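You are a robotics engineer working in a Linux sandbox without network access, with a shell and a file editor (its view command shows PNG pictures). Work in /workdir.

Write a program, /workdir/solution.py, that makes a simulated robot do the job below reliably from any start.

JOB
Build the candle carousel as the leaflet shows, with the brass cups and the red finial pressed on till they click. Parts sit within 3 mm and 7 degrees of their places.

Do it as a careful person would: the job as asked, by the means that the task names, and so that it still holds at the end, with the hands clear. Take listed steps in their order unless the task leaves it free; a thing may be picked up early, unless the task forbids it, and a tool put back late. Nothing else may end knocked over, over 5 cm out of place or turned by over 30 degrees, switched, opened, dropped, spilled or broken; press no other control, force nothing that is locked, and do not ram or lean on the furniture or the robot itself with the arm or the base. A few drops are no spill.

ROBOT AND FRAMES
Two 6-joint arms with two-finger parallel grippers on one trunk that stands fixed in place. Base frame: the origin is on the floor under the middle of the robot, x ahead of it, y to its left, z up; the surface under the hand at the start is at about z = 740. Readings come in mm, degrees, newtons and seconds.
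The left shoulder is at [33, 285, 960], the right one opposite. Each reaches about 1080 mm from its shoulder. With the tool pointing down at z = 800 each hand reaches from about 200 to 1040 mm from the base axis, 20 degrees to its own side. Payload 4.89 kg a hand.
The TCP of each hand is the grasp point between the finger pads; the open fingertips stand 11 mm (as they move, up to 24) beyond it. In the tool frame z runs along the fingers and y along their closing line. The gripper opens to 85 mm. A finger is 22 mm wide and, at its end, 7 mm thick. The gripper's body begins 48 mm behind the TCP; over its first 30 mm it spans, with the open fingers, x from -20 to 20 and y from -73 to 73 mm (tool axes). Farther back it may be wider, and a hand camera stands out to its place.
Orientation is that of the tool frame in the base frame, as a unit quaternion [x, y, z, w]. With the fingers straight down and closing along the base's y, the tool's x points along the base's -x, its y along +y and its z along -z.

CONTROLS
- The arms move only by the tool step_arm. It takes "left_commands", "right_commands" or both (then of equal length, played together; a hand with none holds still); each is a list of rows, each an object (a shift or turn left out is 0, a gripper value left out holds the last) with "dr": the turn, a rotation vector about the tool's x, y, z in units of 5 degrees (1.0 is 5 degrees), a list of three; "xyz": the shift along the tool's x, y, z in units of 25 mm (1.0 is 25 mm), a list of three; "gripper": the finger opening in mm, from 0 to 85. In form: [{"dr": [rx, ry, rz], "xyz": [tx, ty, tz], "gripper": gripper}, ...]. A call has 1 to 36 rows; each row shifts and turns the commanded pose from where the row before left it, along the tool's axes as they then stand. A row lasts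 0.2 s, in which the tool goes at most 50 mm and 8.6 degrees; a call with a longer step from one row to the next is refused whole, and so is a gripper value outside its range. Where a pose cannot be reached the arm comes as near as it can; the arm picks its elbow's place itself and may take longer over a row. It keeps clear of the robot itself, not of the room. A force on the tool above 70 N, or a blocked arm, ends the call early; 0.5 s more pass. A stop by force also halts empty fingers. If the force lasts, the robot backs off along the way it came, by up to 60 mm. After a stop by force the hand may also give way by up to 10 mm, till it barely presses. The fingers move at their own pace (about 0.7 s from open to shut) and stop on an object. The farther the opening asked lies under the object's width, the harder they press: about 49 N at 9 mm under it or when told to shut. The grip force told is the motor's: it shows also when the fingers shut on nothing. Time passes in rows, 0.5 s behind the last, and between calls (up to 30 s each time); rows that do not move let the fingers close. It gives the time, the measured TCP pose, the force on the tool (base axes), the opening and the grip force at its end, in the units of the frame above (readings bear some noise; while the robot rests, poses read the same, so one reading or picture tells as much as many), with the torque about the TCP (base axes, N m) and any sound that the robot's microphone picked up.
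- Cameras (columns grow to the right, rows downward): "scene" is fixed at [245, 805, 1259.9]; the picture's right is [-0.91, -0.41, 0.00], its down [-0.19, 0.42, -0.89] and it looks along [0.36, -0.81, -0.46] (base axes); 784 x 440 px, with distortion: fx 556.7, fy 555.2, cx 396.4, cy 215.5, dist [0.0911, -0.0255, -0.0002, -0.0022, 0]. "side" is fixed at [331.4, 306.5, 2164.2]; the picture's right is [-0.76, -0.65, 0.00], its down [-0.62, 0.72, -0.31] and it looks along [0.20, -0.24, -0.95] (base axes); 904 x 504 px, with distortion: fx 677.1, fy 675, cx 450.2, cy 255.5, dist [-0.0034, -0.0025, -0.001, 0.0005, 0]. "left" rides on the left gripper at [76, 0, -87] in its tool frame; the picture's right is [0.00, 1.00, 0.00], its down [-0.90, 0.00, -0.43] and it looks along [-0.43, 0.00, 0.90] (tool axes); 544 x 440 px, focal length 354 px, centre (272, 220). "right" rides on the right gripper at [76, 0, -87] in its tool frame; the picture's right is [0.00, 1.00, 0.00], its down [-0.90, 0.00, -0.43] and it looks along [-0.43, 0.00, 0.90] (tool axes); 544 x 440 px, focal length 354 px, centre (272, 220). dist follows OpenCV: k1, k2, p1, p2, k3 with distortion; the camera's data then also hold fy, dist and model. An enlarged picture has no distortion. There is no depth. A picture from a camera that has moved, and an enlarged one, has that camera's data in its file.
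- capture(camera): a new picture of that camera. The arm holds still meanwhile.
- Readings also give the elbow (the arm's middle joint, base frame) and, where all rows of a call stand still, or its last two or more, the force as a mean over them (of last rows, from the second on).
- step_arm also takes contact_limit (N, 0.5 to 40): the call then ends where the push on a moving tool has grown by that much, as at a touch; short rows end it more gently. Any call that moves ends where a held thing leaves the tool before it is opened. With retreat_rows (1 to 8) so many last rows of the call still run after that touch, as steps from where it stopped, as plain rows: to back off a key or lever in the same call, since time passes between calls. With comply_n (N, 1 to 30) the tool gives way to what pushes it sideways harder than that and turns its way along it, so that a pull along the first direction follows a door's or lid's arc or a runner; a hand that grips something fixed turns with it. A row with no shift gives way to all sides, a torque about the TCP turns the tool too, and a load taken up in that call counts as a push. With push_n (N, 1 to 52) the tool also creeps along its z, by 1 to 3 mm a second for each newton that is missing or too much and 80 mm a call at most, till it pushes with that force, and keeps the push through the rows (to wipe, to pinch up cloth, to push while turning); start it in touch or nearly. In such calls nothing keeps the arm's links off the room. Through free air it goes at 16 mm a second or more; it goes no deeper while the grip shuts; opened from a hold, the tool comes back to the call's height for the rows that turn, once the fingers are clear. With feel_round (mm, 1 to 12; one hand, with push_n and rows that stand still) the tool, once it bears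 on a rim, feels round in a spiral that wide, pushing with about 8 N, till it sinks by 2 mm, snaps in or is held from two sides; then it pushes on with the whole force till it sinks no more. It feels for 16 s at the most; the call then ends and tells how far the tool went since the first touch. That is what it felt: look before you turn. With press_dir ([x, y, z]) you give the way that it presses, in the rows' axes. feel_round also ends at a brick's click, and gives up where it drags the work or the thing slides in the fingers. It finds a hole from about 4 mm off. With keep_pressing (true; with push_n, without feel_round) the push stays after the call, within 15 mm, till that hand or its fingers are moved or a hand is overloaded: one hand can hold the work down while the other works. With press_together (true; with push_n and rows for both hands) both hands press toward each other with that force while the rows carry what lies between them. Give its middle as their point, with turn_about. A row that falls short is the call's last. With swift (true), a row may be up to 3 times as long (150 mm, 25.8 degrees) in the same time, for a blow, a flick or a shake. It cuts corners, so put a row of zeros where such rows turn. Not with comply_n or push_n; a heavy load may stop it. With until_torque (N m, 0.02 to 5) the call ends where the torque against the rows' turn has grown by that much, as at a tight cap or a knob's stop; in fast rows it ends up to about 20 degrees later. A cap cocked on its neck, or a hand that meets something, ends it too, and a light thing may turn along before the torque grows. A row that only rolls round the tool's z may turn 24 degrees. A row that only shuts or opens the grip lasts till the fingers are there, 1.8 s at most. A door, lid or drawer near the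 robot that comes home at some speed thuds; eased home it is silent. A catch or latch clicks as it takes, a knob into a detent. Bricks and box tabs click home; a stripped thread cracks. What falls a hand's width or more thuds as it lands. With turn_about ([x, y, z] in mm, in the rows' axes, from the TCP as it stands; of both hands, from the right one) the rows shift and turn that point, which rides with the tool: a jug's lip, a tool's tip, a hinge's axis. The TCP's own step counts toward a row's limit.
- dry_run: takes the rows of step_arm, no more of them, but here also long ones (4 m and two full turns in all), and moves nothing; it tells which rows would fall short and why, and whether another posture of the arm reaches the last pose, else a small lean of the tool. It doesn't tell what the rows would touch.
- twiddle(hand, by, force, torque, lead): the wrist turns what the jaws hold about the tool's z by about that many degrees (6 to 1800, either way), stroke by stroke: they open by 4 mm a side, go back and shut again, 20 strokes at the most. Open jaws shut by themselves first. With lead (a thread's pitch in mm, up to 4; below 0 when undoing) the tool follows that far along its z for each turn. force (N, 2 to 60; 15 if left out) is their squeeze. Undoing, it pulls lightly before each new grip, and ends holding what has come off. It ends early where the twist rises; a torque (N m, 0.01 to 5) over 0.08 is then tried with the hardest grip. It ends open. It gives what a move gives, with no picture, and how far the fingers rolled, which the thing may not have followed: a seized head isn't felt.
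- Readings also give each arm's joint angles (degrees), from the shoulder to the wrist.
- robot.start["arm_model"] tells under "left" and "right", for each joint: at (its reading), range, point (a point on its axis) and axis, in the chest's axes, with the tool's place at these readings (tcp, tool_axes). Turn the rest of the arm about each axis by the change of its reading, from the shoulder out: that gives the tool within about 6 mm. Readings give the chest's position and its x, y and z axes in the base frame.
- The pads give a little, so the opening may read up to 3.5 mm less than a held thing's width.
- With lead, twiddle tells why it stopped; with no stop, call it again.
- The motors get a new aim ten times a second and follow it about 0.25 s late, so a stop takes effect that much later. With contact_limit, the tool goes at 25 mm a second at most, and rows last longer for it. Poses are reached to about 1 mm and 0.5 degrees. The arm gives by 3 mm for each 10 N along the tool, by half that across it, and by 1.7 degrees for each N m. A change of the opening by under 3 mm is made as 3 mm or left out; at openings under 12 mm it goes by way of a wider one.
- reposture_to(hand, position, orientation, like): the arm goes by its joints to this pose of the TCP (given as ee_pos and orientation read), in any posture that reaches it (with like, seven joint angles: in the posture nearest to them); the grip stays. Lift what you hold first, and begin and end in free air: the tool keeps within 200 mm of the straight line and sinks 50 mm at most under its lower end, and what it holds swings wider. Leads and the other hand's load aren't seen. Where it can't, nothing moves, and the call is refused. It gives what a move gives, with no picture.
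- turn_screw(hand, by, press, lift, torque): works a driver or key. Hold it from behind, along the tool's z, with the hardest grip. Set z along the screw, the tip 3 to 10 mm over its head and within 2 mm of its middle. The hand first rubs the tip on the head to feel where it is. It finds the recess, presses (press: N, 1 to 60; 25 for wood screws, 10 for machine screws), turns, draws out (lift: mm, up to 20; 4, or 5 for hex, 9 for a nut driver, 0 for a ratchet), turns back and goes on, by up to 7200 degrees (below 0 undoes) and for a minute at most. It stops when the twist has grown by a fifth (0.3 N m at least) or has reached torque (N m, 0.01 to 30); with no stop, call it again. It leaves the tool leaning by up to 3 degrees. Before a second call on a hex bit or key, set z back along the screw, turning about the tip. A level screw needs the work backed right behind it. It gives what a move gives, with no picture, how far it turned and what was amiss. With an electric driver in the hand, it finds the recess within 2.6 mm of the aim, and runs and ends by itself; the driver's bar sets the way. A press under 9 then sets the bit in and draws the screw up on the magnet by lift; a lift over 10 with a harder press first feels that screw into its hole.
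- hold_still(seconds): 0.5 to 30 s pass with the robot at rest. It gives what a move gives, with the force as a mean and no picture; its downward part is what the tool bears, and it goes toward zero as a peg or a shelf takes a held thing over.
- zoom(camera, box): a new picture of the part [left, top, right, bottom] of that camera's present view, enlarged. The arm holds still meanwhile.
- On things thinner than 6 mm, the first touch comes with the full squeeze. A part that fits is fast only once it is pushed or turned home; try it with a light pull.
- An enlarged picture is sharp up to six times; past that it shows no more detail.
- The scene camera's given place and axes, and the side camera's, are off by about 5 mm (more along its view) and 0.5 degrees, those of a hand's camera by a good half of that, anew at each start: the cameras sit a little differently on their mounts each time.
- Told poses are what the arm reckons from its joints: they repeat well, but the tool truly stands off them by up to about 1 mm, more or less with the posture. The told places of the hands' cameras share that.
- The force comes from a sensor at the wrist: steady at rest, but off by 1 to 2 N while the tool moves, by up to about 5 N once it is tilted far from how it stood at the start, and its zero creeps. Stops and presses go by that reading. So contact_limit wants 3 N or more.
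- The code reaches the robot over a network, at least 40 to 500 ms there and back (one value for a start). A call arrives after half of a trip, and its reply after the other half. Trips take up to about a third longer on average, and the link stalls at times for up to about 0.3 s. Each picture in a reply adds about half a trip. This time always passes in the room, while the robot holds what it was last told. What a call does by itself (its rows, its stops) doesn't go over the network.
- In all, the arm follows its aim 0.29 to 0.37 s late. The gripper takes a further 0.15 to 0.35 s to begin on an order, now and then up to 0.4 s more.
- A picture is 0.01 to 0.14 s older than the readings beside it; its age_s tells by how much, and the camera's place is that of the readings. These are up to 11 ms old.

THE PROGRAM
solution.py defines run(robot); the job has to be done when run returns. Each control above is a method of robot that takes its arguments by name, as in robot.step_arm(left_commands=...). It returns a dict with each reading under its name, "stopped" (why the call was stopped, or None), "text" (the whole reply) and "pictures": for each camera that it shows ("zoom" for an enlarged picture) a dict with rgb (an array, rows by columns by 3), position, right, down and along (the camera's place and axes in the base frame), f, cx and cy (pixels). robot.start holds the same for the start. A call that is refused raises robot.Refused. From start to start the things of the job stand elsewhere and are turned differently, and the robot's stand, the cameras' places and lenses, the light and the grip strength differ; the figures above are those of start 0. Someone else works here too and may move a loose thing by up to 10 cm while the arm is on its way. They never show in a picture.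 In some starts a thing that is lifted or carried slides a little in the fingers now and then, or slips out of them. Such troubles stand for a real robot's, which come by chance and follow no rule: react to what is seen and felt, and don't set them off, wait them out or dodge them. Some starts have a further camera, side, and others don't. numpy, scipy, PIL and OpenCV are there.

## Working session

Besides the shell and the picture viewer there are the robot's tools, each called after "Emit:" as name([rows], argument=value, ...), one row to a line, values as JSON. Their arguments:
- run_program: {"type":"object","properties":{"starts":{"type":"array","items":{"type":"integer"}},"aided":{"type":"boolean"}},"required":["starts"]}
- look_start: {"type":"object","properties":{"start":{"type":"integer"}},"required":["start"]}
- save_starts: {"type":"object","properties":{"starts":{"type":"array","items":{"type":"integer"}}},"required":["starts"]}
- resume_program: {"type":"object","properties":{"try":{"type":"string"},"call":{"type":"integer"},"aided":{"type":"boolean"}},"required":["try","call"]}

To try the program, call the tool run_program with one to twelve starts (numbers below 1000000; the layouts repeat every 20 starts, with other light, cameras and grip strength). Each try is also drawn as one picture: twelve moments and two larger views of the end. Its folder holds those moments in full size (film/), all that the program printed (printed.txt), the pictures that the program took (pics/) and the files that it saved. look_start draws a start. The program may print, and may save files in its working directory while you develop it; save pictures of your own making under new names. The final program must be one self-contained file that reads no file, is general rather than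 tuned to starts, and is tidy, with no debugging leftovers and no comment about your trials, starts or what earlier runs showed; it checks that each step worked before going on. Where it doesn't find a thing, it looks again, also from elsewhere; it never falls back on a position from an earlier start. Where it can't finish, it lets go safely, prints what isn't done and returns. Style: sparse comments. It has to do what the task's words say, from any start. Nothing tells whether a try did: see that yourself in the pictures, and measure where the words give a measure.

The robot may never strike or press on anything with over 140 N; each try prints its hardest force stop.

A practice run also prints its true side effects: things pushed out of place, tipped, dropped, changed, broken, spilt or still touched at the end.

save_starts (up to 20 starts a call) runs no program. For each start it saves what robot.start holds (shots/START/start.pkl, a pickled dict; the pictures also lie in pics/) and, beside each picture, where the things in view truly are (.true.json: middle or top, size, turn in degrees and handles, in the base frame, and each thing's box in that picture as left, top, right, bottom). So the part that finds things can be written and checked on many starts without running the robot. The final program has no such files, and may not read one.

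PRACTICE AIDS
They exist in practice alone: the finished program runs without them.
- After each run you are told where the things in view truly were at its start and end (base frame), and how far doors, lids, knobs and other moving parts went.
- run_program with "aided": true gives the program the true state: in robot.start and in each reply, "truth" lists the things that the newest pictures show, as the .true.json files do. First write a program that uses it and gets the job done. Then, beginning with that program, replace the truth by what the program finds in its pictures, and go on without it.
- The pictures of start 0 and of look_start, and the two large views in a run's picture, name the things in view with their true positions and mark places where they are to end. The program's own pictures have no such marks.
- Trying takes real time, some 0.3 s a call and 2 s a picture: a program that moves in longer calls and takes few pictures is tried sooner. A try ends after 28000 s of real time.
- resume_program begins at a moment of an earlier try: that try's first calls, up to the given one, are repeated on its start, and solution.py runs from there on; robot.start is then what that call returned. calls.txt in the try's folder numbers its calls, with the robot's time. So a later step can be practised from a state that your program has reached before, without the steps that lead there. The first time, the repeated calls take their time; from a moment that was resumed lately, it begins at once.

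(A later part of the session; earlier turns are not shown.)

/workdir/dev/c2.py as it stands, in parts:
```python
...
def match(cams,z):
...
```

```bash
cd /workdir; cat > dev/show.sh <<'E'
#!/bin/bash
# show.sh rundir from to [all]
awk -v a=$2 -v b=$3 -v all=$4 '{ if (match($0,/#[0-9]+/)) { n=substr($0,RSTART+1,RLENGTH-1)+0; if (n>=a && n<=b && (all!="" || substr($0,1,1)=="#")) print substr($0,1,210) } }' /workdir/runs/$1/log.txt
E
chmod +x dev/show.sh; for r in 101 102 103 104; do echo == $r; tail -1 runs/009_start$r/log.txt; grep calibrated runs/009_start$r/log.txt; done; echo; dev/show.sh 009_start101 114 124 all; dev/show.sh 009_start101 125 150 | grep -E "tree|cup"; echo; dev/show.sh 009_start104 57 100 all | grep -v "find [a-ac-z]" | grep -vE "^  #(6[6-9]|7[0-9]|8[4-9]|9)"
```

```text
== 101
cpu 355 pictures 199
#34 calibrated right rise=1.14 mount=[-1.07 -1.29  1.18] [-0.1  -0.12  0.14] views=6 s=0.89
#56 calibrated left rise=-0.44 mount=[-2.29 -2.02  3.75] [-0.22  0.21  0.18] views=6 s=0.88
== 102
cpu 334 pictures 171
#35 calibrated right rise=1.47 mount=[ 0.55 -2.5  -2.72] [-0.04 -0.03  0.06] views=6 s=0.89
#57 calibrated left rise=-0.06 mount=[0.45 1.07 0.57] [ 0.09 -0.26 -0.09] views=6 s=0.88
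== 103
cpu 302 pictures 125
#34 calibrated right rise=0.81 mount=[ 1.05  2.63 -1.45] [ 0.06 -0.02  0.24] views=6 s=0.92
#56 calibrated left rise=-1.54 mount=[ 1.78  4.52 -0.23] [-0.06 -0.12 -0.1 ] views=6 s=0.84
== 104
cpu 185 pictures 146
#34 calibrated right rise=1.05 mount=[-2.65  2.03 -2.84] [ 0.39 -0.6  -0.11] views=6 s=0.86
#55 calibrated left rise=0.18 mount=[ 0.6  -1.07  1.94] [-0.04 -0.05  0.1 ] views=6 s=0.87

  #114 t=345.3 l 2r  [401.2, 559.6, 1080.6] F [0.14, -0.43, 0.16] g 37.6  
  #115 t=352.3 r 30r  [415.9, -138.3, 833.2] F [-0.52, 0.49, 0.91] g 43.2  
#116 inspect tree at [ 415.78 -139.29   -0.81] x=[ 0.06 -0.39 -0.23  0.01 -0.02  0.  ] s=0.89 n=342 | true-est [1.23 0.29 0.31] tilt 0
  #117 t=354.2 r 2r  [416.6, -139.2, 832.1] F [-0.5, 0.0, 1.0] g 43.2  
  #118 t=357.7 r 13r {'contact_limit': 5} [416.5, -139.0, 771.1] F [-0.7, 0.1, 1.4] g 43.2  
  #119 t=360.4 r 3r  [416.4, -139.1, 771.2] F [-0.57, 0.02, 1.24] g 26.8  
#120 inspect tree at [ 416.11 -139.52   -0.73] x=[ 0.34 -0.23  0.09 -0.01  0.   -0.  ] s=0.79 n=331 | true-est [0.9  0.51 1.23] tilt 0
  #121 t=363.1 r 6r  [416.3, -139.2, 796.1] F [-0.5, 0.3, 0.0] g 26.8  
  #122 t=365.7 r 27r  [417.0, -139.2, 878.8] F [0.7, 0.6, 0.1] g 15.2 stopped in row 5 (right hand): the held thing left the tool; the commanded pose is now the measured one {'stopped in row 5 (right hand)': 't
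#122 TROUBLE the right arm did not get there (stopped in row 5 (right hand): the held thing left the tool; the commanded pose is now the measured one)
  #123 t=367.2 r 3r  [417.0, -139.2, 878.9] F [0.34, 0.34, 0.5] g 17.9  
  #124 t=369.2 r 3r  [417.0, -139.2, 878.9] F [0.36, 0.34, 0.49] g 34.1  
#138 find tree 3/3 [0.79 0.83 [779. 185.  -1.] 0]* [0.77 0.83 [812. 256.  -0.] 0]* [0.75 0.83 [ 415. -139.   -0.] 0]*
#138 find brass cup 3/3 [0.83 0.64 [773. -79.   0.] 0]* [0.81 0.64 [490. 181.   0.] 0]* [0.74 0.62 [ 772. -204.    0.] 0]* [0.58 0.51 [521. 780.  -0.] 0]
#141 inspect tree at [ 415.52 -139.98   -0.52] x=[ 0.07 -1.13 -0.23  0.01 -0.02  0.  ] s=0.89 n=342 | true-est [1.49 0.98 0.02] tilt 0
#145 inspect tree at [ 415.69 -140.63   -0.64] x=[ 0.16 -0.65 -0.11  0.01  0.    0.  ] s=0.81 n=319 | true-est [1.32 0.64 1.14] tilt 0
#150 hold tree x=[-0.31  0.25  0.07 -0.04] sd=[0.38 0.48 0.32 0.04] s=0.84 n=356 held=[ 0.54 -0.39 31.73] | true-est [1.27 0.33 0.68] tilt 0

#57 inspect bearing at [723.92 145.57   0.39] x=[ 0.07 -0.62  0.37  0.    0.01 -0.  ] s=0.85 n=285 | true-est [-0.92  0.44 -0.39] tilt 0
  #58 t=214.0 l 2r  [723.7, 145.7, 791.9] F [0.2, 0.0, 0.9] g 38.4  
  #59 t=215.8 l 5r {'contact_limit': 5} [723.4, 146.2, 767.4] F [0.0, -0.2, 0.1] g 38.4  
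  #60 t=217.9 l 3r  [723.4, 146.2, 767.5] F [0.16, -0.12, 0.27] g 21.6  
#61 inspect bearing at [723.97 145.92   0.61] x=[ 0.05  0.35  0.22  0.01 -0.   -0.  ] s=0.81 n=268 | true-est [-0.97  0.08 -0.61] tilt 1
  #62 t=220.1 l 6r  [723.5, 146.0, 792.4] F [0.6, 0.0, -0.7] g 21.6  
  #63 t=222.8 l 21r  [723.1, 145.8, 875.2] F [0.3, 0.2, -0.3] g 12.4 stopped in row 6 (left hand): the held thing left the tool; the commanded pose is now the measured one {'stopped in row 6 (left hand)': 'the 
#63 TROUBLE the left arm did not get there (stopped in row 6 (left hand): the held thing left the tool; the commanded pose is now the measured one)
  #64 t=224.2 l 3r  [723.3, 145.8, 875.2] F [0.47, 0.02, -0.52] g 12.4  
  #65 t=226.0 l 3r  [723.3, 145.8, 875.2] F [0.44, 0.06, -0.53] g 28.3  
#79 find base 1/1 [0.88 0.89 [660.   5.  -1.] 0]*
#79 find brass cup 3/3 [0.90 0.71 [840.  76.   0.] 0]* [0.84 0.69 [774. 282.  -0.] 0]* [0.84 0.64 [ 823. -180.    0.] 0]* [0.45 0.66 [602. 550.  -0.] 0]
#79 find bearing 1/1 [0.94 0.71 [756. 128.   1.] 0]*
  #80 t=284.4 r 26r  [398.8, -560.2, 1081.3] F [0.59, 0.24, -0.04] g 85.1  
  #81 t=292.5 l 36r  [756.0, 129.4, 791.7] F [0.71, -0.62, 0.38] g 38.0  
#82 inspect bearing at [765.98 137.61   0.65] x=[ 9.81  9.27  0.11 -0.    0.    0.  ] s=0.01 n=275 | true-est [-87.98  26.39  -0.65] tilt 0
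#82 TROUBLE the bearing is not where it was
  #83 t=294.2 l 3r  [756.0, 129.4, 791.8] F [0.83, -0.64, 0.46] g 38.0  
#98 find base 1/1 [0.80 0.91 [661.   4.  -0.] 0]*
#98 find brass cup 3/3 [0.83 0.72 [774. 282.   0.] 0]* [0.83 0.71 [841.  75.   0.] 0]* [0.79 0.62 [ 822. -180.    0.] 0]* [0.47 0.63 [663. 549.   0.] 0]
#98 find bearing 1/1 [0.94 0.73 [680. 164.  -0.] 0]*
  #100 t=362.7 l 34r  [678.8, 163.4, 791.2] F [0.27, -0.14, 0.13] g 38.0  
```

```bash
cd /workdir; dev/show.sh 009_start101 56 56 | grep -E "finial"; dev/show.sh 009_start101 398 422 | grep -E "finial"; echo; dev/show.sh 009_start102 166 169;  dev/show.sh 009_start102 183 186 | grep cup; dev/show.sh 009_start102 296 320 all; echo; dev/show.sh 009_start103 56 56 | grep -E "dome|leaf|clock|tree"; dev/show.sh 009_start103 168 192 | grep -vE "find [a-ce-kmp-s]"; echo; dev/show.sh 009_start104 405 415
```

```text
#56 find finial 1/1 [0.46 0.85 [564. 305.   0.] 0]* [0.45 0.40 [547. 306.  10.] 88]
#402 inspect finial at [555.6  307.33   0.12] x=[-6.78 -0.77 -0.04 -0.   -0.   -0.  ] s=0.28 n=154 | true-est [ 2.4  -2.33 -6.62] tilt 88
#402 TROUBLE the finial is not where it was
#418 find finial 1/1 [0.52 0.84 [564. 304.   0.] 0]* [0.42 0.38 [565. 300.  10.] 88]
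#421 inspect finial at [560.44 306.15  -0.02] x=[-3.18  1.76 -0.06  0.   -0.   -0.  ] s=0.38 n=151 | true-est [-2.43 -1.15 -6.48] tilt 88
#421 TROUBLE the finial is not where it was

#168 inspect brass cup at [757.99 -84.48   0.85] x=[14.68 -7.13  0.17  0.    0.    0.  ] s=0.06 n=386 | true-est [-21.99 -50.52  -0.85] tilt 0
#168 TROUBLE the brass cup is not where it was
#184 find brass cup 3/3 [0.83 0.78 [749. -16.   1.] 0]* [0.75 0.67 [778.  55.   0.] 0]* [0.75 0.67 [ 737. -135.    0.] 0]* [0.48 0.67 [540. 542.   0.] 0]
  #296 t=811.0 r 2r  [559.8, 23.7, 833.3] F [-0.5, 0.5, 0.7] g 13.5  
#296 pressed off=[0.38 0.05 0.32] F=[-0.5  0.5  0.7]
  #297 t=813.3 r 3r  [559.9, 23.7, 833.5] F [-0.3, 0.66, 0.42] g 30.4  
  #298 t=816.5 r 11r  [560.0, 23.7, 891.8] F [0.04, 0.64, 0.1] g 30.4  
#299 inspect candle at [559.8   23.71  36.51] x=[-0.43 -0.36 -0.01 -0.   -0.    0.  ] s=0.91 n=142 | true-est [-0.83 -0.75 -0.51] tilt 0
  #300 t=823.4 r 22r  [346.6, -246.2, 854.7] F [0.12, 0.71, 0.2] g 30.4  
#301 inspect candle at [ 353.8  -241.35    0.49] x=[ 6.39  3.89  0.48 -0.    0.01 -0.  ] s=0.87 n=126 | true-est [-3.81 -0.66  5.51] tilt 0
  #302 t=825.5 r 2r  [353.9, -241.6, 854.9] F [0.0, 0.5, -0.1] g 30.4  
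  #303 t=829.0 r 12r {'contact_limit': 5} [353.9, -242.1, 797.7] F [-0.2, 0.5, 1.0] g 30.4  
  #304 t=831.2 r 3r  [353.8, -242.0, 797.8] F [-0.3, 0.9, 1.0] g 14.0  
#305 inspect candle at [ 354.21 -241.4     0.47] x=[ 0.41 -0.06 -0.02  0.   -0.   -0.  ] s=0.64 n=76 | true-est [-4.22 -0.6   5.53] tilt 0
  #306 t=834.0 r 6r  [353.4, -241.9, 822.7] F [0.1, 0.6, 0.3] g 14.0  
  #307 t=841.0 r 27r  [600.4, -107.5, 913.3] F [-0.41, 0.8, 0.28] g 14.0  
#308 inspect base at [603.15 -46.42   0.52] x=[ 1.2   0.02 -0.13 -0.03  0.01  0.06] s=0.95 n=167 | true-est [-1.21 -0.64 -0.92] tilt 0
#309 inspect brass cup at [ 563.2  -117.82   21.6 ] x=[-0.37  0.45 -0.05  0.03 -0.04  0.  ] s=0.92 n=429 | true-est [-1.22 -1.2  -0.6 ] tilt 0
#310 hold candle x=[ 1.99 -0.57 -0.68 -0.08] sd=[1.12 1.2  0.61 0.08] s=0.77 n=144 held=[ 0.29  0.3  56.63] | true-est [-4.23 -2.23  5.67] tilt 0
  #311 t=846.2 r 11r  [563.5, -118.3, 857.6] F [-0.01, 1.01, 0.47] g 14.0  
#312 hold candle x=[ 1.23  0.11  0.05 -0.2 ] sd=[1.01 1.11 0.54 0.07] s=0.81 n=146 held=[ 0.29  0.3  56.63] | true-est [-3.99 -1.3   5.81] tilt 0
  #313 t=850.3 r 18r {'contact_limit': 4} [563.6, -118.1, 843.2] F [0.4, 0.8, 0.6] g 14.0 stopped in row 13 (right hand): TOUCH {'stopped in row 13 (right hand)': "the force on the tool changed by as much as wa
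#313 crept off=[0.75 0.25 9.29] F=[0.4 0.8 0.6]
  #314 t=852.1 r 4r  [563.7, -118.0, 843.2] F [-1.0, 0.07, 7.41] g 14.0  
  #315 t=854.0 r 4r  [563.9, -117.9, 843.1] F [-1.43, -0.09, 9.82] g 14.0  
  #316 t=855.4 r 2r  [563.8, -118.1, 843.2] F [0.5, 0.7, 1.0] g 14.0  
#316 pressed off=[0.95 0.25 9.29] F=[0.5 0.7 1. ]
  #317 t=857.4 r 3r  [563.8, -118.0, 843.2] F [0.19, 0.56, 0.51] g 30.4  
  #318 t=860.7 r 11r  [563.1, -118.5, 899.7] F [0.12, 0.95, -0.42] g 30.4  
#319 inspect candle at [ 563.36 -117.31   36.6 ] x=[ 0.15  0.49  0.   -0.    0.    0.  ] s=0.37 n=146 | true-est [8.6  5.27 7.4 ] tilt 23
#319 TROUBLE the candle is not where it was
  #320 t=863.0 r 3r  [563.1, -118.5, 899.7] F [0.16, 0.94, -0.45] g 30.4  

#56 find leaflet 2/2 [0.82 0.59 [818. 720.   1.] 0]* [0.46 0.67 [817. 145.   0.] 0]* [0.43 0.56 [763.  18.   0.] 0]
#56 find tree 2/3 [0.71 0.88 [415. 127.  -0.] 0]* [0.69 0.90 [528. 172.   0.] 0]* [0.66 0.32 [1068.  -84.    0.] 0] [0.53 0.31 [1061. -119.   -0.] 0]
#56 find tree 3/3 [0.72 0.47 [1056.  -88.   15.] 97]* [0.59 0.52 [1038.  -92.   36.] 96] [0.64 0.38 [1043. -116.   16.] 96] [0.60 0.33 [1025. -119.   37.] 95]
#56 find clock 1/1 [0.76 0.73 [519. 495.  -0.] 0]*
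#56 find glass dome 1/1 [0.47 0.72 [694. 533.   0.] 0]* [0.26 0.65 [499. 535.   0.] 0]
#169 find leaflet 2/2 [0.76 0.68 [819.  22.   1.] 0]* [0.80 0.59 [818. 720.   0.] 0]* [0.47 0.45 [1038.  295.   -0.] 0]
#169 find tree 1/1 [0.75 0.78 [846. 350.   0.] 0]*
#172 inspect tree at [845.1  350.67  -0.02] x=[-0.46  0.21 -0.2   0.01 -0.02 -0.  ] s=0.86 n=341 | true-est [ 0.92 -0.67 -0.48] tilt 0
#176 inspect tree at [844.96 350.84  -0.09] x=[-0.13  0.17 -0.06  0.    0.    0.  ] s=0.85 n=308 | true-est [1.05 0.17 0.59] tilt 0
#180 inspect base at [594.66  19.73  -1.67] x=[ 0.09  0.09  0.03  0.   -0.   -0.36] s=0.81 n=164 | true-est [0.3  0.2  1.27] tilt 0
#181 inspect turntable at [594.71  20.17  31.72] x=[ 0.02  0.9   0.07 -0.02 -0.01 -0.32] s=0.78 n=352 | true-est [ 1.26 -0.23  1.28] tilt 0
#182 hold tree x=[-0.32  0.07 -0.02  0.46] sd=[0.34 0.47 0.29 0.04] s=0.84 n=343 held=[ 0.72 -0.33 31.34] | true-est [ 1.45 -0.31 -0.34] tilt 0
#184 hold tree x=[-0.27  0.   -0.06  0.47] sd=[0.34 0.47 0.3  0.04] s=0.83 n=345 held=[ 0.72 -0.33 31.34] | true-est [ 1.01 -0.28  0.05] tilt 0
#185 crept off=[0.95 0.27 1.01] F=[-0.4  0.2  0.7]
#188 pressed off=[0.95 0.27 0.81] F=[-0.3 -0.5  0.7]
#191 inspect tree at [612.01 -11.74  39.78] x=[ 0.57 -0.05 -0.    0.   -0.    0.  ] s=0.30 n=340 | true-est [0.95 0.66 0.72] tilt 0
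#191 TROUBLE the tree is not where it was

#406 inspect fan wheel at [659.21   5.28 173.23] x=[ 0.03  0.52  0.12  0.   -0.01 -0.57] s=0.84 n=819 | true-est [-1.21 -0.28 -0.23] tilt 0
#409 inspect finial at [731.19 221.94   9.7 ] x=[ 0.35 -0.13 -0.   -0.01 -0.04 -0.83] s=0.92 n=126 | true-est [-1.68 -0.12  0.74] tilt 88
#413 inspect finial at [731.5  221.78   9.58] x=[ 0.32 -0.16 -0.12 -0.09 -0.27  0.14] s=0.82 n=121 | true-est [-2.01 -0.    0.77] tilt 88
#414 TROUBLE there is no room to put the finial down
```

```bash
cd /workdir; ls; cat mk.sh; wc -l src/*.py dev/overlay.py; cat src/a_head.py src/b_shapes.py src/c_parts.py
```

```text
__pycache__
dev
explib.py
mk.sh
mosaic.py
pics
runs
shots
solution.py
src
start0
tools_load.py
v
#!/bin/bash
# mk.sh aided|dev|final
cd /workdir
cat src/[a-y]_*.py > solution.py
if [ "$1" = aided ]; then echo "AIDED = True" >> solution.py; cat dev/overlay.py >> solution.py; fi
if [ "$1" = dev ]; then echo "AIDED = False" >> solution.py; cat dev/overlay.py >> solution.py; fi
python3 -m py_compile solution.py && wc -l solution.py
   73 src/a_head.py
  135 src/b_shapes.py
  136 src/c_parts.py
  208 src/d_vision.py
   75 src/e_measure.py
  213 src/f_arm.py
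   71 src/g_bench.py
   91 src/h_find.py
  341 src/i_task.py
   72 dev/overlay.py
 1415 total
"""Builds the candle carousel in the leaflet's order.

Parts are found by fitting the outlines of their shapes to the hand cameras'
pictures. Units are mm, N and degrees; poses are 4 x 4 matrices.
"""
from dataclasses import dataclass, field
from functools import cached_property, lru_cache

import cv2
import numpy as np
from scipy.optimize import least_squares
from scipy.spatial import ConvexHull, KDTree
from scipy.spatial.transform import Rotation

UP = np.array([0.0, 0.0, 1.0])


def unit(v):
    return v / np.maximum(np.linalg.norm(v, axis=-1, keepdims=True), 1e-12)


def frame(rotation=np.eye(3), origin=(0, 0, 0)):
    pose = np.eye(4)
    pose[:3, :3], pose[:3, 3] = rotation, origin
    return pose


def shift(x=0.0, y=0.0, z=0.0):
    return frame(origin=(x, y, z))


def turn(x=0.0, y=0.0, z=0.0):
    return frame(Rotation.from_rotvec([x, y, z], degrees=True).as_matrix())


def inverse(pose):
    return frame(pose[:3, :3].T, -pose[:3, :3].T @ pose[:3, 3])


def carry(pose, points):
    return np.asarray(points, float) @ pose[:3, :3].T + pose[:3, 3]


def moved(pose, by):
    return shift(*by) @ pose


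def raised(pose, by):
    return moved(pose, UP * by)


def spun(pose, x=0.0, y=0.0, z=0.0):
    """The pose turned about its own origin, by a rotation vector in base axes."""
    return frame(turn(x, y, z)[:3, :3] @ pose[:3, :3], pose[:3, 3])


def heading(v):
    return float(np.degrees(np.arctan2(v[1], v[0])))


def wrap(angle, period=360.0):
    return (angle + period / 2) % period - period / 2


def angle_between(a, b):
    return float(np.degrees(np.arccos(np.clip(unit(a) @ unit(b), -1, 1))))


def apart(a, b):
    """Level distance between two poses."""
    return float(np.linalg.norm(a[:2, 3] - b[:2, 3]))


# ---------------------------------------------------------------- shapes

class Lathe:
    """A turned solid. Its (r, z) profile runs from the foot outward, up and back in."""

    def __init__(self, colour, profile, at=(0, 0, 0)):
        self.colour, self.at = colour, np.array(at, float)
        self.profile = np.array(profile, float)
        self.run = np.diff(self.profile, axis=0)
        self.normals = unit(self.run[:, ::-1] * [1, -1])
        r, z = self.profile.T
        self.centre = self.at + UP * (z.min() + z.max()) / 2
        self.radius = np.hypot(r.max(), np.ptp(z) / 2)
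        self.corners = self.at + np.concatenate([self.sweep(rz, np.arange(24) * np.pi / 12) for rz in self.profile])

    @staticmethod
    def sweep(rz, phi):
        rz = np.broadcast_to(rz, (len(phi), 2))
        return np.stack([rz[:, 0] * np.cos(phi), rz[:, 0] * np.sin(phi), rz[:, 1]], 1)

    def outline(self, eye, step):
        """Rows of point, tangent, outward normal and 1 on a silhouette or 0 on a crease."""
        eye = eye - self.at
        rows = [np.zeros((0, 10))]
        for corner, before, after in zip(self.profile[1:], self.normals, self.normals[1:]):
            if corner[0] < 0.5:
                continue
            count = max(8, int(2 * np.pi * corner[0] / step))
            phi = (np.arange(count) + 0.5) * 2 * np.pi / count
            points = self.sweep(corner, phi)
            faces = [np.sum(self.sweep(n, phi) * (eye - points), 1) > 0 for n in (before, after)]
            rim = faces[0] != faces[1]
            keep = rim | (faces[0] & (before @ after < 0.87))
            rows.append(np.c_[points, self.sweep([1, 0], phi + np.pi / 2),
                              self.sweep(unit(before + after), phi), rim][keep])
        reach, bearing = np.hypot(eye[0], eye[1]), np.arctan2(eye[1], eye[0])
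        for start, run, (nr, nz) in zip(self.profile, self.run, self.normals):
            lean = nr * start[0] - nz * (eye[2] - start[1])
            if nr <= 0 or abs(lean) >= nr * reach:
                continue
            count = max(1, round(np.linalg.norm(run) / step))
            rz = start + run * (np.arange(count)[:, None] + 0.5) / count
            for side in (-1, 1):
                phi = np.full(count, bearing + side * np.arccos(lean / (nr * reach)))
                rows.append(np.c_[self.sweep(rz, phi), self.sweep(unit(run), phi),
                                  self.sweep([nr, nz], phi), np.ones(count)])
        rows = np.concatenate(rows)
        rows[:, :3] += self.at
        return rows

    def surface(self, step):
        """Rows of point and outward normal."""
        rows = []
        for start, run, normal in zip(self.profile, self.run, self.normals):
            count = max(1, round(np.linalg.norm(run) / step))
            for rz in start + run * (np.arange(count)[:, None] + 0.5) / count:
                phi = np.linspace(0, 2 * np.pi, max(4, int(2 * np.pi * rz[0] / step)), False)
                rows.append(np.c_[self.sweep(rz, phi) + self.at, self.sweep(normal, phi)])
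        return np.concatenate(rows)

    def hides(self, points, eye):
        p, d = (points - self.at)[:, None], (eye - points)[:, None]
        (r0, z0), (dr, dz) = self.profile[:-1].T, self.run.T
        dz = np.where(dz == 0, 1e-3, dz)
        k, m = r0 * dz + dr * (p[..., 2] - z0), dr * d[..., 2]
        a = dz ** 2 * np.sum(d[..., :2] ** 2, -1) - m ** 2
        b = dz ** 2 * np.sum((p * d)[..., :2], -1) - k * m
        c = dz ** 2 * np.sum(p[..., :2] ** 2, -1) - k ** 2
        hit = np.zeros(a.shape, bool)
        with np.errstate(invalid="ignore", divide="ignore"):
            root = np.sqrt(b * b - a * c)
            for t in ((-b - root) / a, (-b + root) / a):
                along = (p[..., 2] + t * d[..., 2] - z0) / dz
                hit |= (t > 0) & (t < 1) & (along >= 0) & (along <= 1)
        return hit.any(1)


class Hull:
    """A convex solid given by its corners."""

    def __init__(self, colour, corners):
        self.colour, self.corners = colour, np.array(corners, float)
        hull = ConvexHull(self.corners)
        self.planes, self.triangles = hull.equations, self.corners[hull.simplices]
        self.centre = self.corners.mean(0)
        self.radius = np.linalg.norm(self.corners - self.centre, axis=1).max()
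        self.edges = [(*np.delete(self.triangles[i], k, 0), self.planes[i, :3], self.planes[j, :3])
                      for i in range(len(self.planes)) for k, j in enumerate(hull.neighbors[i])
                      if i < j and self.planes[i, :3] @ self.planes[j, :3] < 0.999]

    def outline(self, eye, step):
        rows = [np.zeros((0, 10))]
        for a, b, before, after in self.edges:
            count = round(np.linalg.norm(b - a) / step)
            faces = before @ (eye - a) > 0, after @ (eye - a) > 0
            if count and any(faces):
                points = a + (b - a) * (np.arange(count)[:, None] + 0.5) / count
                rest = np.r_[unit(b - a), unit(before + after), faces[0] != faces[1]]
                rows.append(np.c_[points, np.tile(rest, (count, 1))])
        return np.concatenate(rows)

    def surface(self, step):
        rows = [np.zeros((0, 6))]
        for (a, b, c), plane in zip(self.triangles, self.planes):
            index = np.arange(round(np.linalg.norm(np.cross(b - a, c - a)) / 2 / step ** 2)) + 1
            u, v = np.sqrt(index * 0.7549 % 1)[:, None], (index * 0.5698 % 1)[:, None]
            rows.append(np.c_[a + u * (b - a + v * (c - b)), np.tile(plane[:3], (len(index), 1))])
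        return np.concatenate(rows)

    def hides(self, points, eye):
        height = points @ self.planes[:, :3].T + self.planes[:, 3]
        rate = (eye - points) @ self.planes[:, :3].T
        t = -height / np.where(rate == 0, 1e-12, rate)
        return np.where(rate < 0, t, 0).max(1) < np.where(rate < 0, 1, t).min(1)


def box(colour, xs, ys, zs):
    return Hull(colour, [(x, y, z) for x in xs for y in ys for z in zs])


def hidden(points, eye, bodies):
    """Which points the eye can't see for the bodies, each a (solids, pose)."""
    covered = np.zeros(len(points), bool)
    for solids, pose in bodies:
        back = inverse(pose)
        local, source = carry(back, points), carry(back, eye)
        rays = unit(local - source)
        for solid in solids:
            near = np.linalg.norm(np.cross(rays, solid.centre - source), axis=1) < solid.radius
            near &= ~covered
            if near.any():
                covered[near] = solid.hides(local[near], source)
    return covered


# ---------------------------------------------------------------- the kit and the hand

def peg(radius, height, at):
    return Lathe("pine", [(0, 0), (radius, 0), (radius, height - 1), (radius - 1, height), (0, height)], at)


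def thirds(radius, z):
    return [turn(z=120 * k) @ shift(radius, 0, z) for k in range(3)]


def blade(angle):
    corners = [(x, side * y, z) for x, y in ((14, 3), (74, 16.2), (85, 9))
               for side in (-1, 1) for z in (-1, 1)]
    return Hull("pine", carry(turn(z=angle) @ shift(z=9) @ turn(x=24), corners))


@dataclass(eq=False)
class Kind:
    """width, tips: the width to grip and the fingertips' height over the foot.
    period: the turn after which it looks the same, 0 if it is round.
    lies: the tilt at which it rests on its side, 0 if it doesn't.
    host, seats, lead: what takes it, where, and how far it slides on.
    """
    name: str
    solids: list
    period: float = 0
    width: float = 0
    tips: float = 0
    lies: float = 0
    host: "Kind" = None
    seats: list = ()
    lead: float = 0
    clicks: bool = False

    @cached_property
    def cloud(self):
        return np.concatenate([solid.surface(3.0)[:, :3] for solid in self.solids])

    @cached_property
    def height(self):
        return self.cloud[:, 2].max()

    @cached_property
    def radius(self):
        return np.hypot(*self.cloud[:, :2].T).max()

    def resting(self, tilt, yaw, level=0.0):
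        """Its pose when it rests at that tilt, with its middle over the origin."""
        pose = turn(z=yaw) @ turn(y=tilt) @ shift(z=-self.height / 2)
        return raised(pose, level - carry(pose, self.cloud)[:, 2].min() if tilt else level + self.height / 2)


BASE_TOP = 21.0
BASE = Kind("base", [
    Lathe("pine", [(0, 0), (103.5, 0), (103.5, 4), (105, 6.5), (105, 16), (103.8, 18.5), (101.3, 20.3),
                   (97.5, 21), (0, 21)]),
    Lathe("steel", [(0, 21), (3, 21), (3, 57.3), (1.5, 58.8), (0, 58.8)]),
    *(peg(4, 10, seat[:3, 3]) for seat in thirds(82, BASE_TOP))], period=120)
BEARING = Kind("bearing", [
    Lathe("steel", [(3.3, 1.1), (4.35, 0), (10.4, 0), (11, 0.6), (11, 11.4), (10.4, 12), (4.35, 12),
                    (3.3, 10.9), (3.3, 1.1)])],
    width=22, tips=3, lies=90, host=BASE, seats=[shift(z=BASE_TOP)], lead=38)
TURNTABLE = Kind("turntable", [
    Lathe("white", [(0, 0), (51, 0), (52, 1), (52, 7), (51, 8), (11, 8), (11, 30), (0, 30)]),
    peg(5, 14, (0, 0, 30)), *(peg(3, 8, seat[:3, 3]) for seat in thirds(36, 8))],
    period=120, width=22, tips=13, host=BASE, seats=[shift(z=33) @ turn(z=60)], lead=26)
TREE = Kind("tree", [
    Lathe("green", [(0, 11), (13.4, 11), (13.4, 21), (9.3, 25), (10.75, 26), (10.75, 34), (7.4, 38),
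                    (7.2, 43.5), (1, 55), (0, 55)]),
    Lathe("pine", [(0, 0), (11.3, 0), (12, 0.7), (12, 4), (7, 6.5), (7, 11), (0, 11)])],
    width=27, tips=9, lies=96, host=TURNTABLE, seats=thirds(36, 8), lead=8)
CUP = Kind("brass cup", [
    Lathe("brass", [(0, 0), (16, 0), (17, 1), (17, 3), (10.5, 5), (10.5, 30), (8.35, 30), (7.3, 28.9),
                    (7.3, 15), (0, 15)])],
    width=21, tips=8, lies=103, host=BASE, seats=thirds(82, BASE_TOP), lead=10, clicks=True)
CANDLE = Kind("candle", [
    Lathe("red", [(0, 0), (6, 0), (7, 1), (7, 64), (2.5, 70), (0, 70)]),
    Lathe("white", [(0, 70), (0.6, 70), (0.6, 75), (0, 75)])],
    width=14, tips=32, lies=90, host=CUP, seats=[shift(z=15)], lead=15)
COLUMN = Kind("column", [
    Lathe("pine", [(0, 0), (13.2, 0), (14, 0.8), (14, 20), (7.5, 26), (7.5, 59.3), (9.5, 64), (7.5, 68.5),
                   (7.5, 98), (12, 103), (12, 110), (4, 110), (4, 154), (3, 155), (0, 155)])],
    width=8, tips=116, lies=91, host=TURNTABLE, seats=[shift(z=30)], lead=14)
FAN = Kind("fan wheel", [
    Lathe("red", [(4.25, 1), (5.3, 0), (12, 0), (13, 1), (13, 33), (12, 34), (5.3, 34), (4.25, 33), (4.25, 1)]),
    *(blade(45 * k) for k in range(8))],
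    period=45, width=26, tips=18, host=COLUMN, seats=[shift(z=110)], lead=45)
FINIAL = Kind("finial", [
    Lathe("red", [(0, 12), (4, 12), (4, 1), (5, 0), (10, 0), (10, 12), (10.5, 16), (8.5, 22), (3.2, 27.7),
                  (0.8, 35), (0, 35)])],
    width=21, tips=3, lies=88, host=COLUMN, seats=[shift(z=144)], lead=11, clicks=True)

STEPS = [(BEARING, 1), (TURNTABLE, 1), (TREE, 3), (CUP, 3), (CANDLE, 3), (COLUMN, 1), (FAN, 1), (FINIAL, 1)]

BLOCK = Kind("candle block", [box("pine", (-72, 72), (-24, 24), (0, 22))], period=180)
LEAFLET = Kind("leaflet", [Hull("white", [(x, y, z) for x, z in ((0, 0), (193, 0), (153, 265))
                                          for y in (-210, 210)])], period=360)
DOME = Kind("glass dome", [
    Lathe("brass", [(0, 166), (13.5, 166), (13.5, 171), (9.6, 175), (9.6, 189), (0, 189)]),
    Lathe("glass", [(0, 0), (66, 0), (66, 115), (58, 140), (38, 160), (0, 166)])])
CLOCK = Kind("clock", [
    Hull("brass", [(x, 29 * np.cos(a), 50 + 29 * np.sin(a)) for x in (-13, 13) for a in np.arange(16) * np.pi / 8]),
    box("pine", (-24, 24), (-40, 40), (0, 21))], period=180)

CAMERA_ON_TOOL = frame(np.array([[0, 1, 0], [-0.90298, 0, -0.42969], [-0.42969, 0, 0.90298]]).T,
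                       (76.3, 0, -87.5))
WRIST = [Lathe("black", [(0, -295), (44, -295), (44, -90), (30, -70), (0, -70)]),
         box("black", (-60, -40), (-25, 25), (-150, -90)),
         Hull("black", np.r_[carry(CAMERA_ON_TOOL, [(x, y, z) for x in (-23, 23) for y in (-17, 17)
                                                    for z in (-30, 1)]), [(40, -12, -135), (40, 12, -135)]])]


def finger_reach(gap):
    """How far the fingertips stand beyond the TCP."""
    return 23.5 - 12.8 * (gap / 85) ** 2.5


@lru_cache
def finger_solids(gap):
    tip, half = finger_reach(gap), gap / 2
    solids = []
    for side in (-1, 1):
        pad = [(x, half + y, tip + z) for x in (-11, 11) for y, z in ((0, 0), (8, 0), (21, -38), (0, -38))]
        links = [(x, half + y, tip - 38) for x in (-14, 14) for y in (0, 26)]
        links += [(x, y, z) for x in (-20, 20) for y, z in ((half, -48), (60 + gap / 6, -48),
                                                            (60 + gap / 6, -95), (min(half, 10), -95))]
        solids += [Hull("black", np.multiply(corners, [1, side, 1])) for corners in (pad, links)]
    return solids


@lru_cache
def hand_cloud(gap):
    fingers = [solid.surface(5.0) for solid in finger_solids(gap)]
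    return np.concatenate(fingers + [solid.surface(12.0) for solid in WRIST])[:, :3]
```

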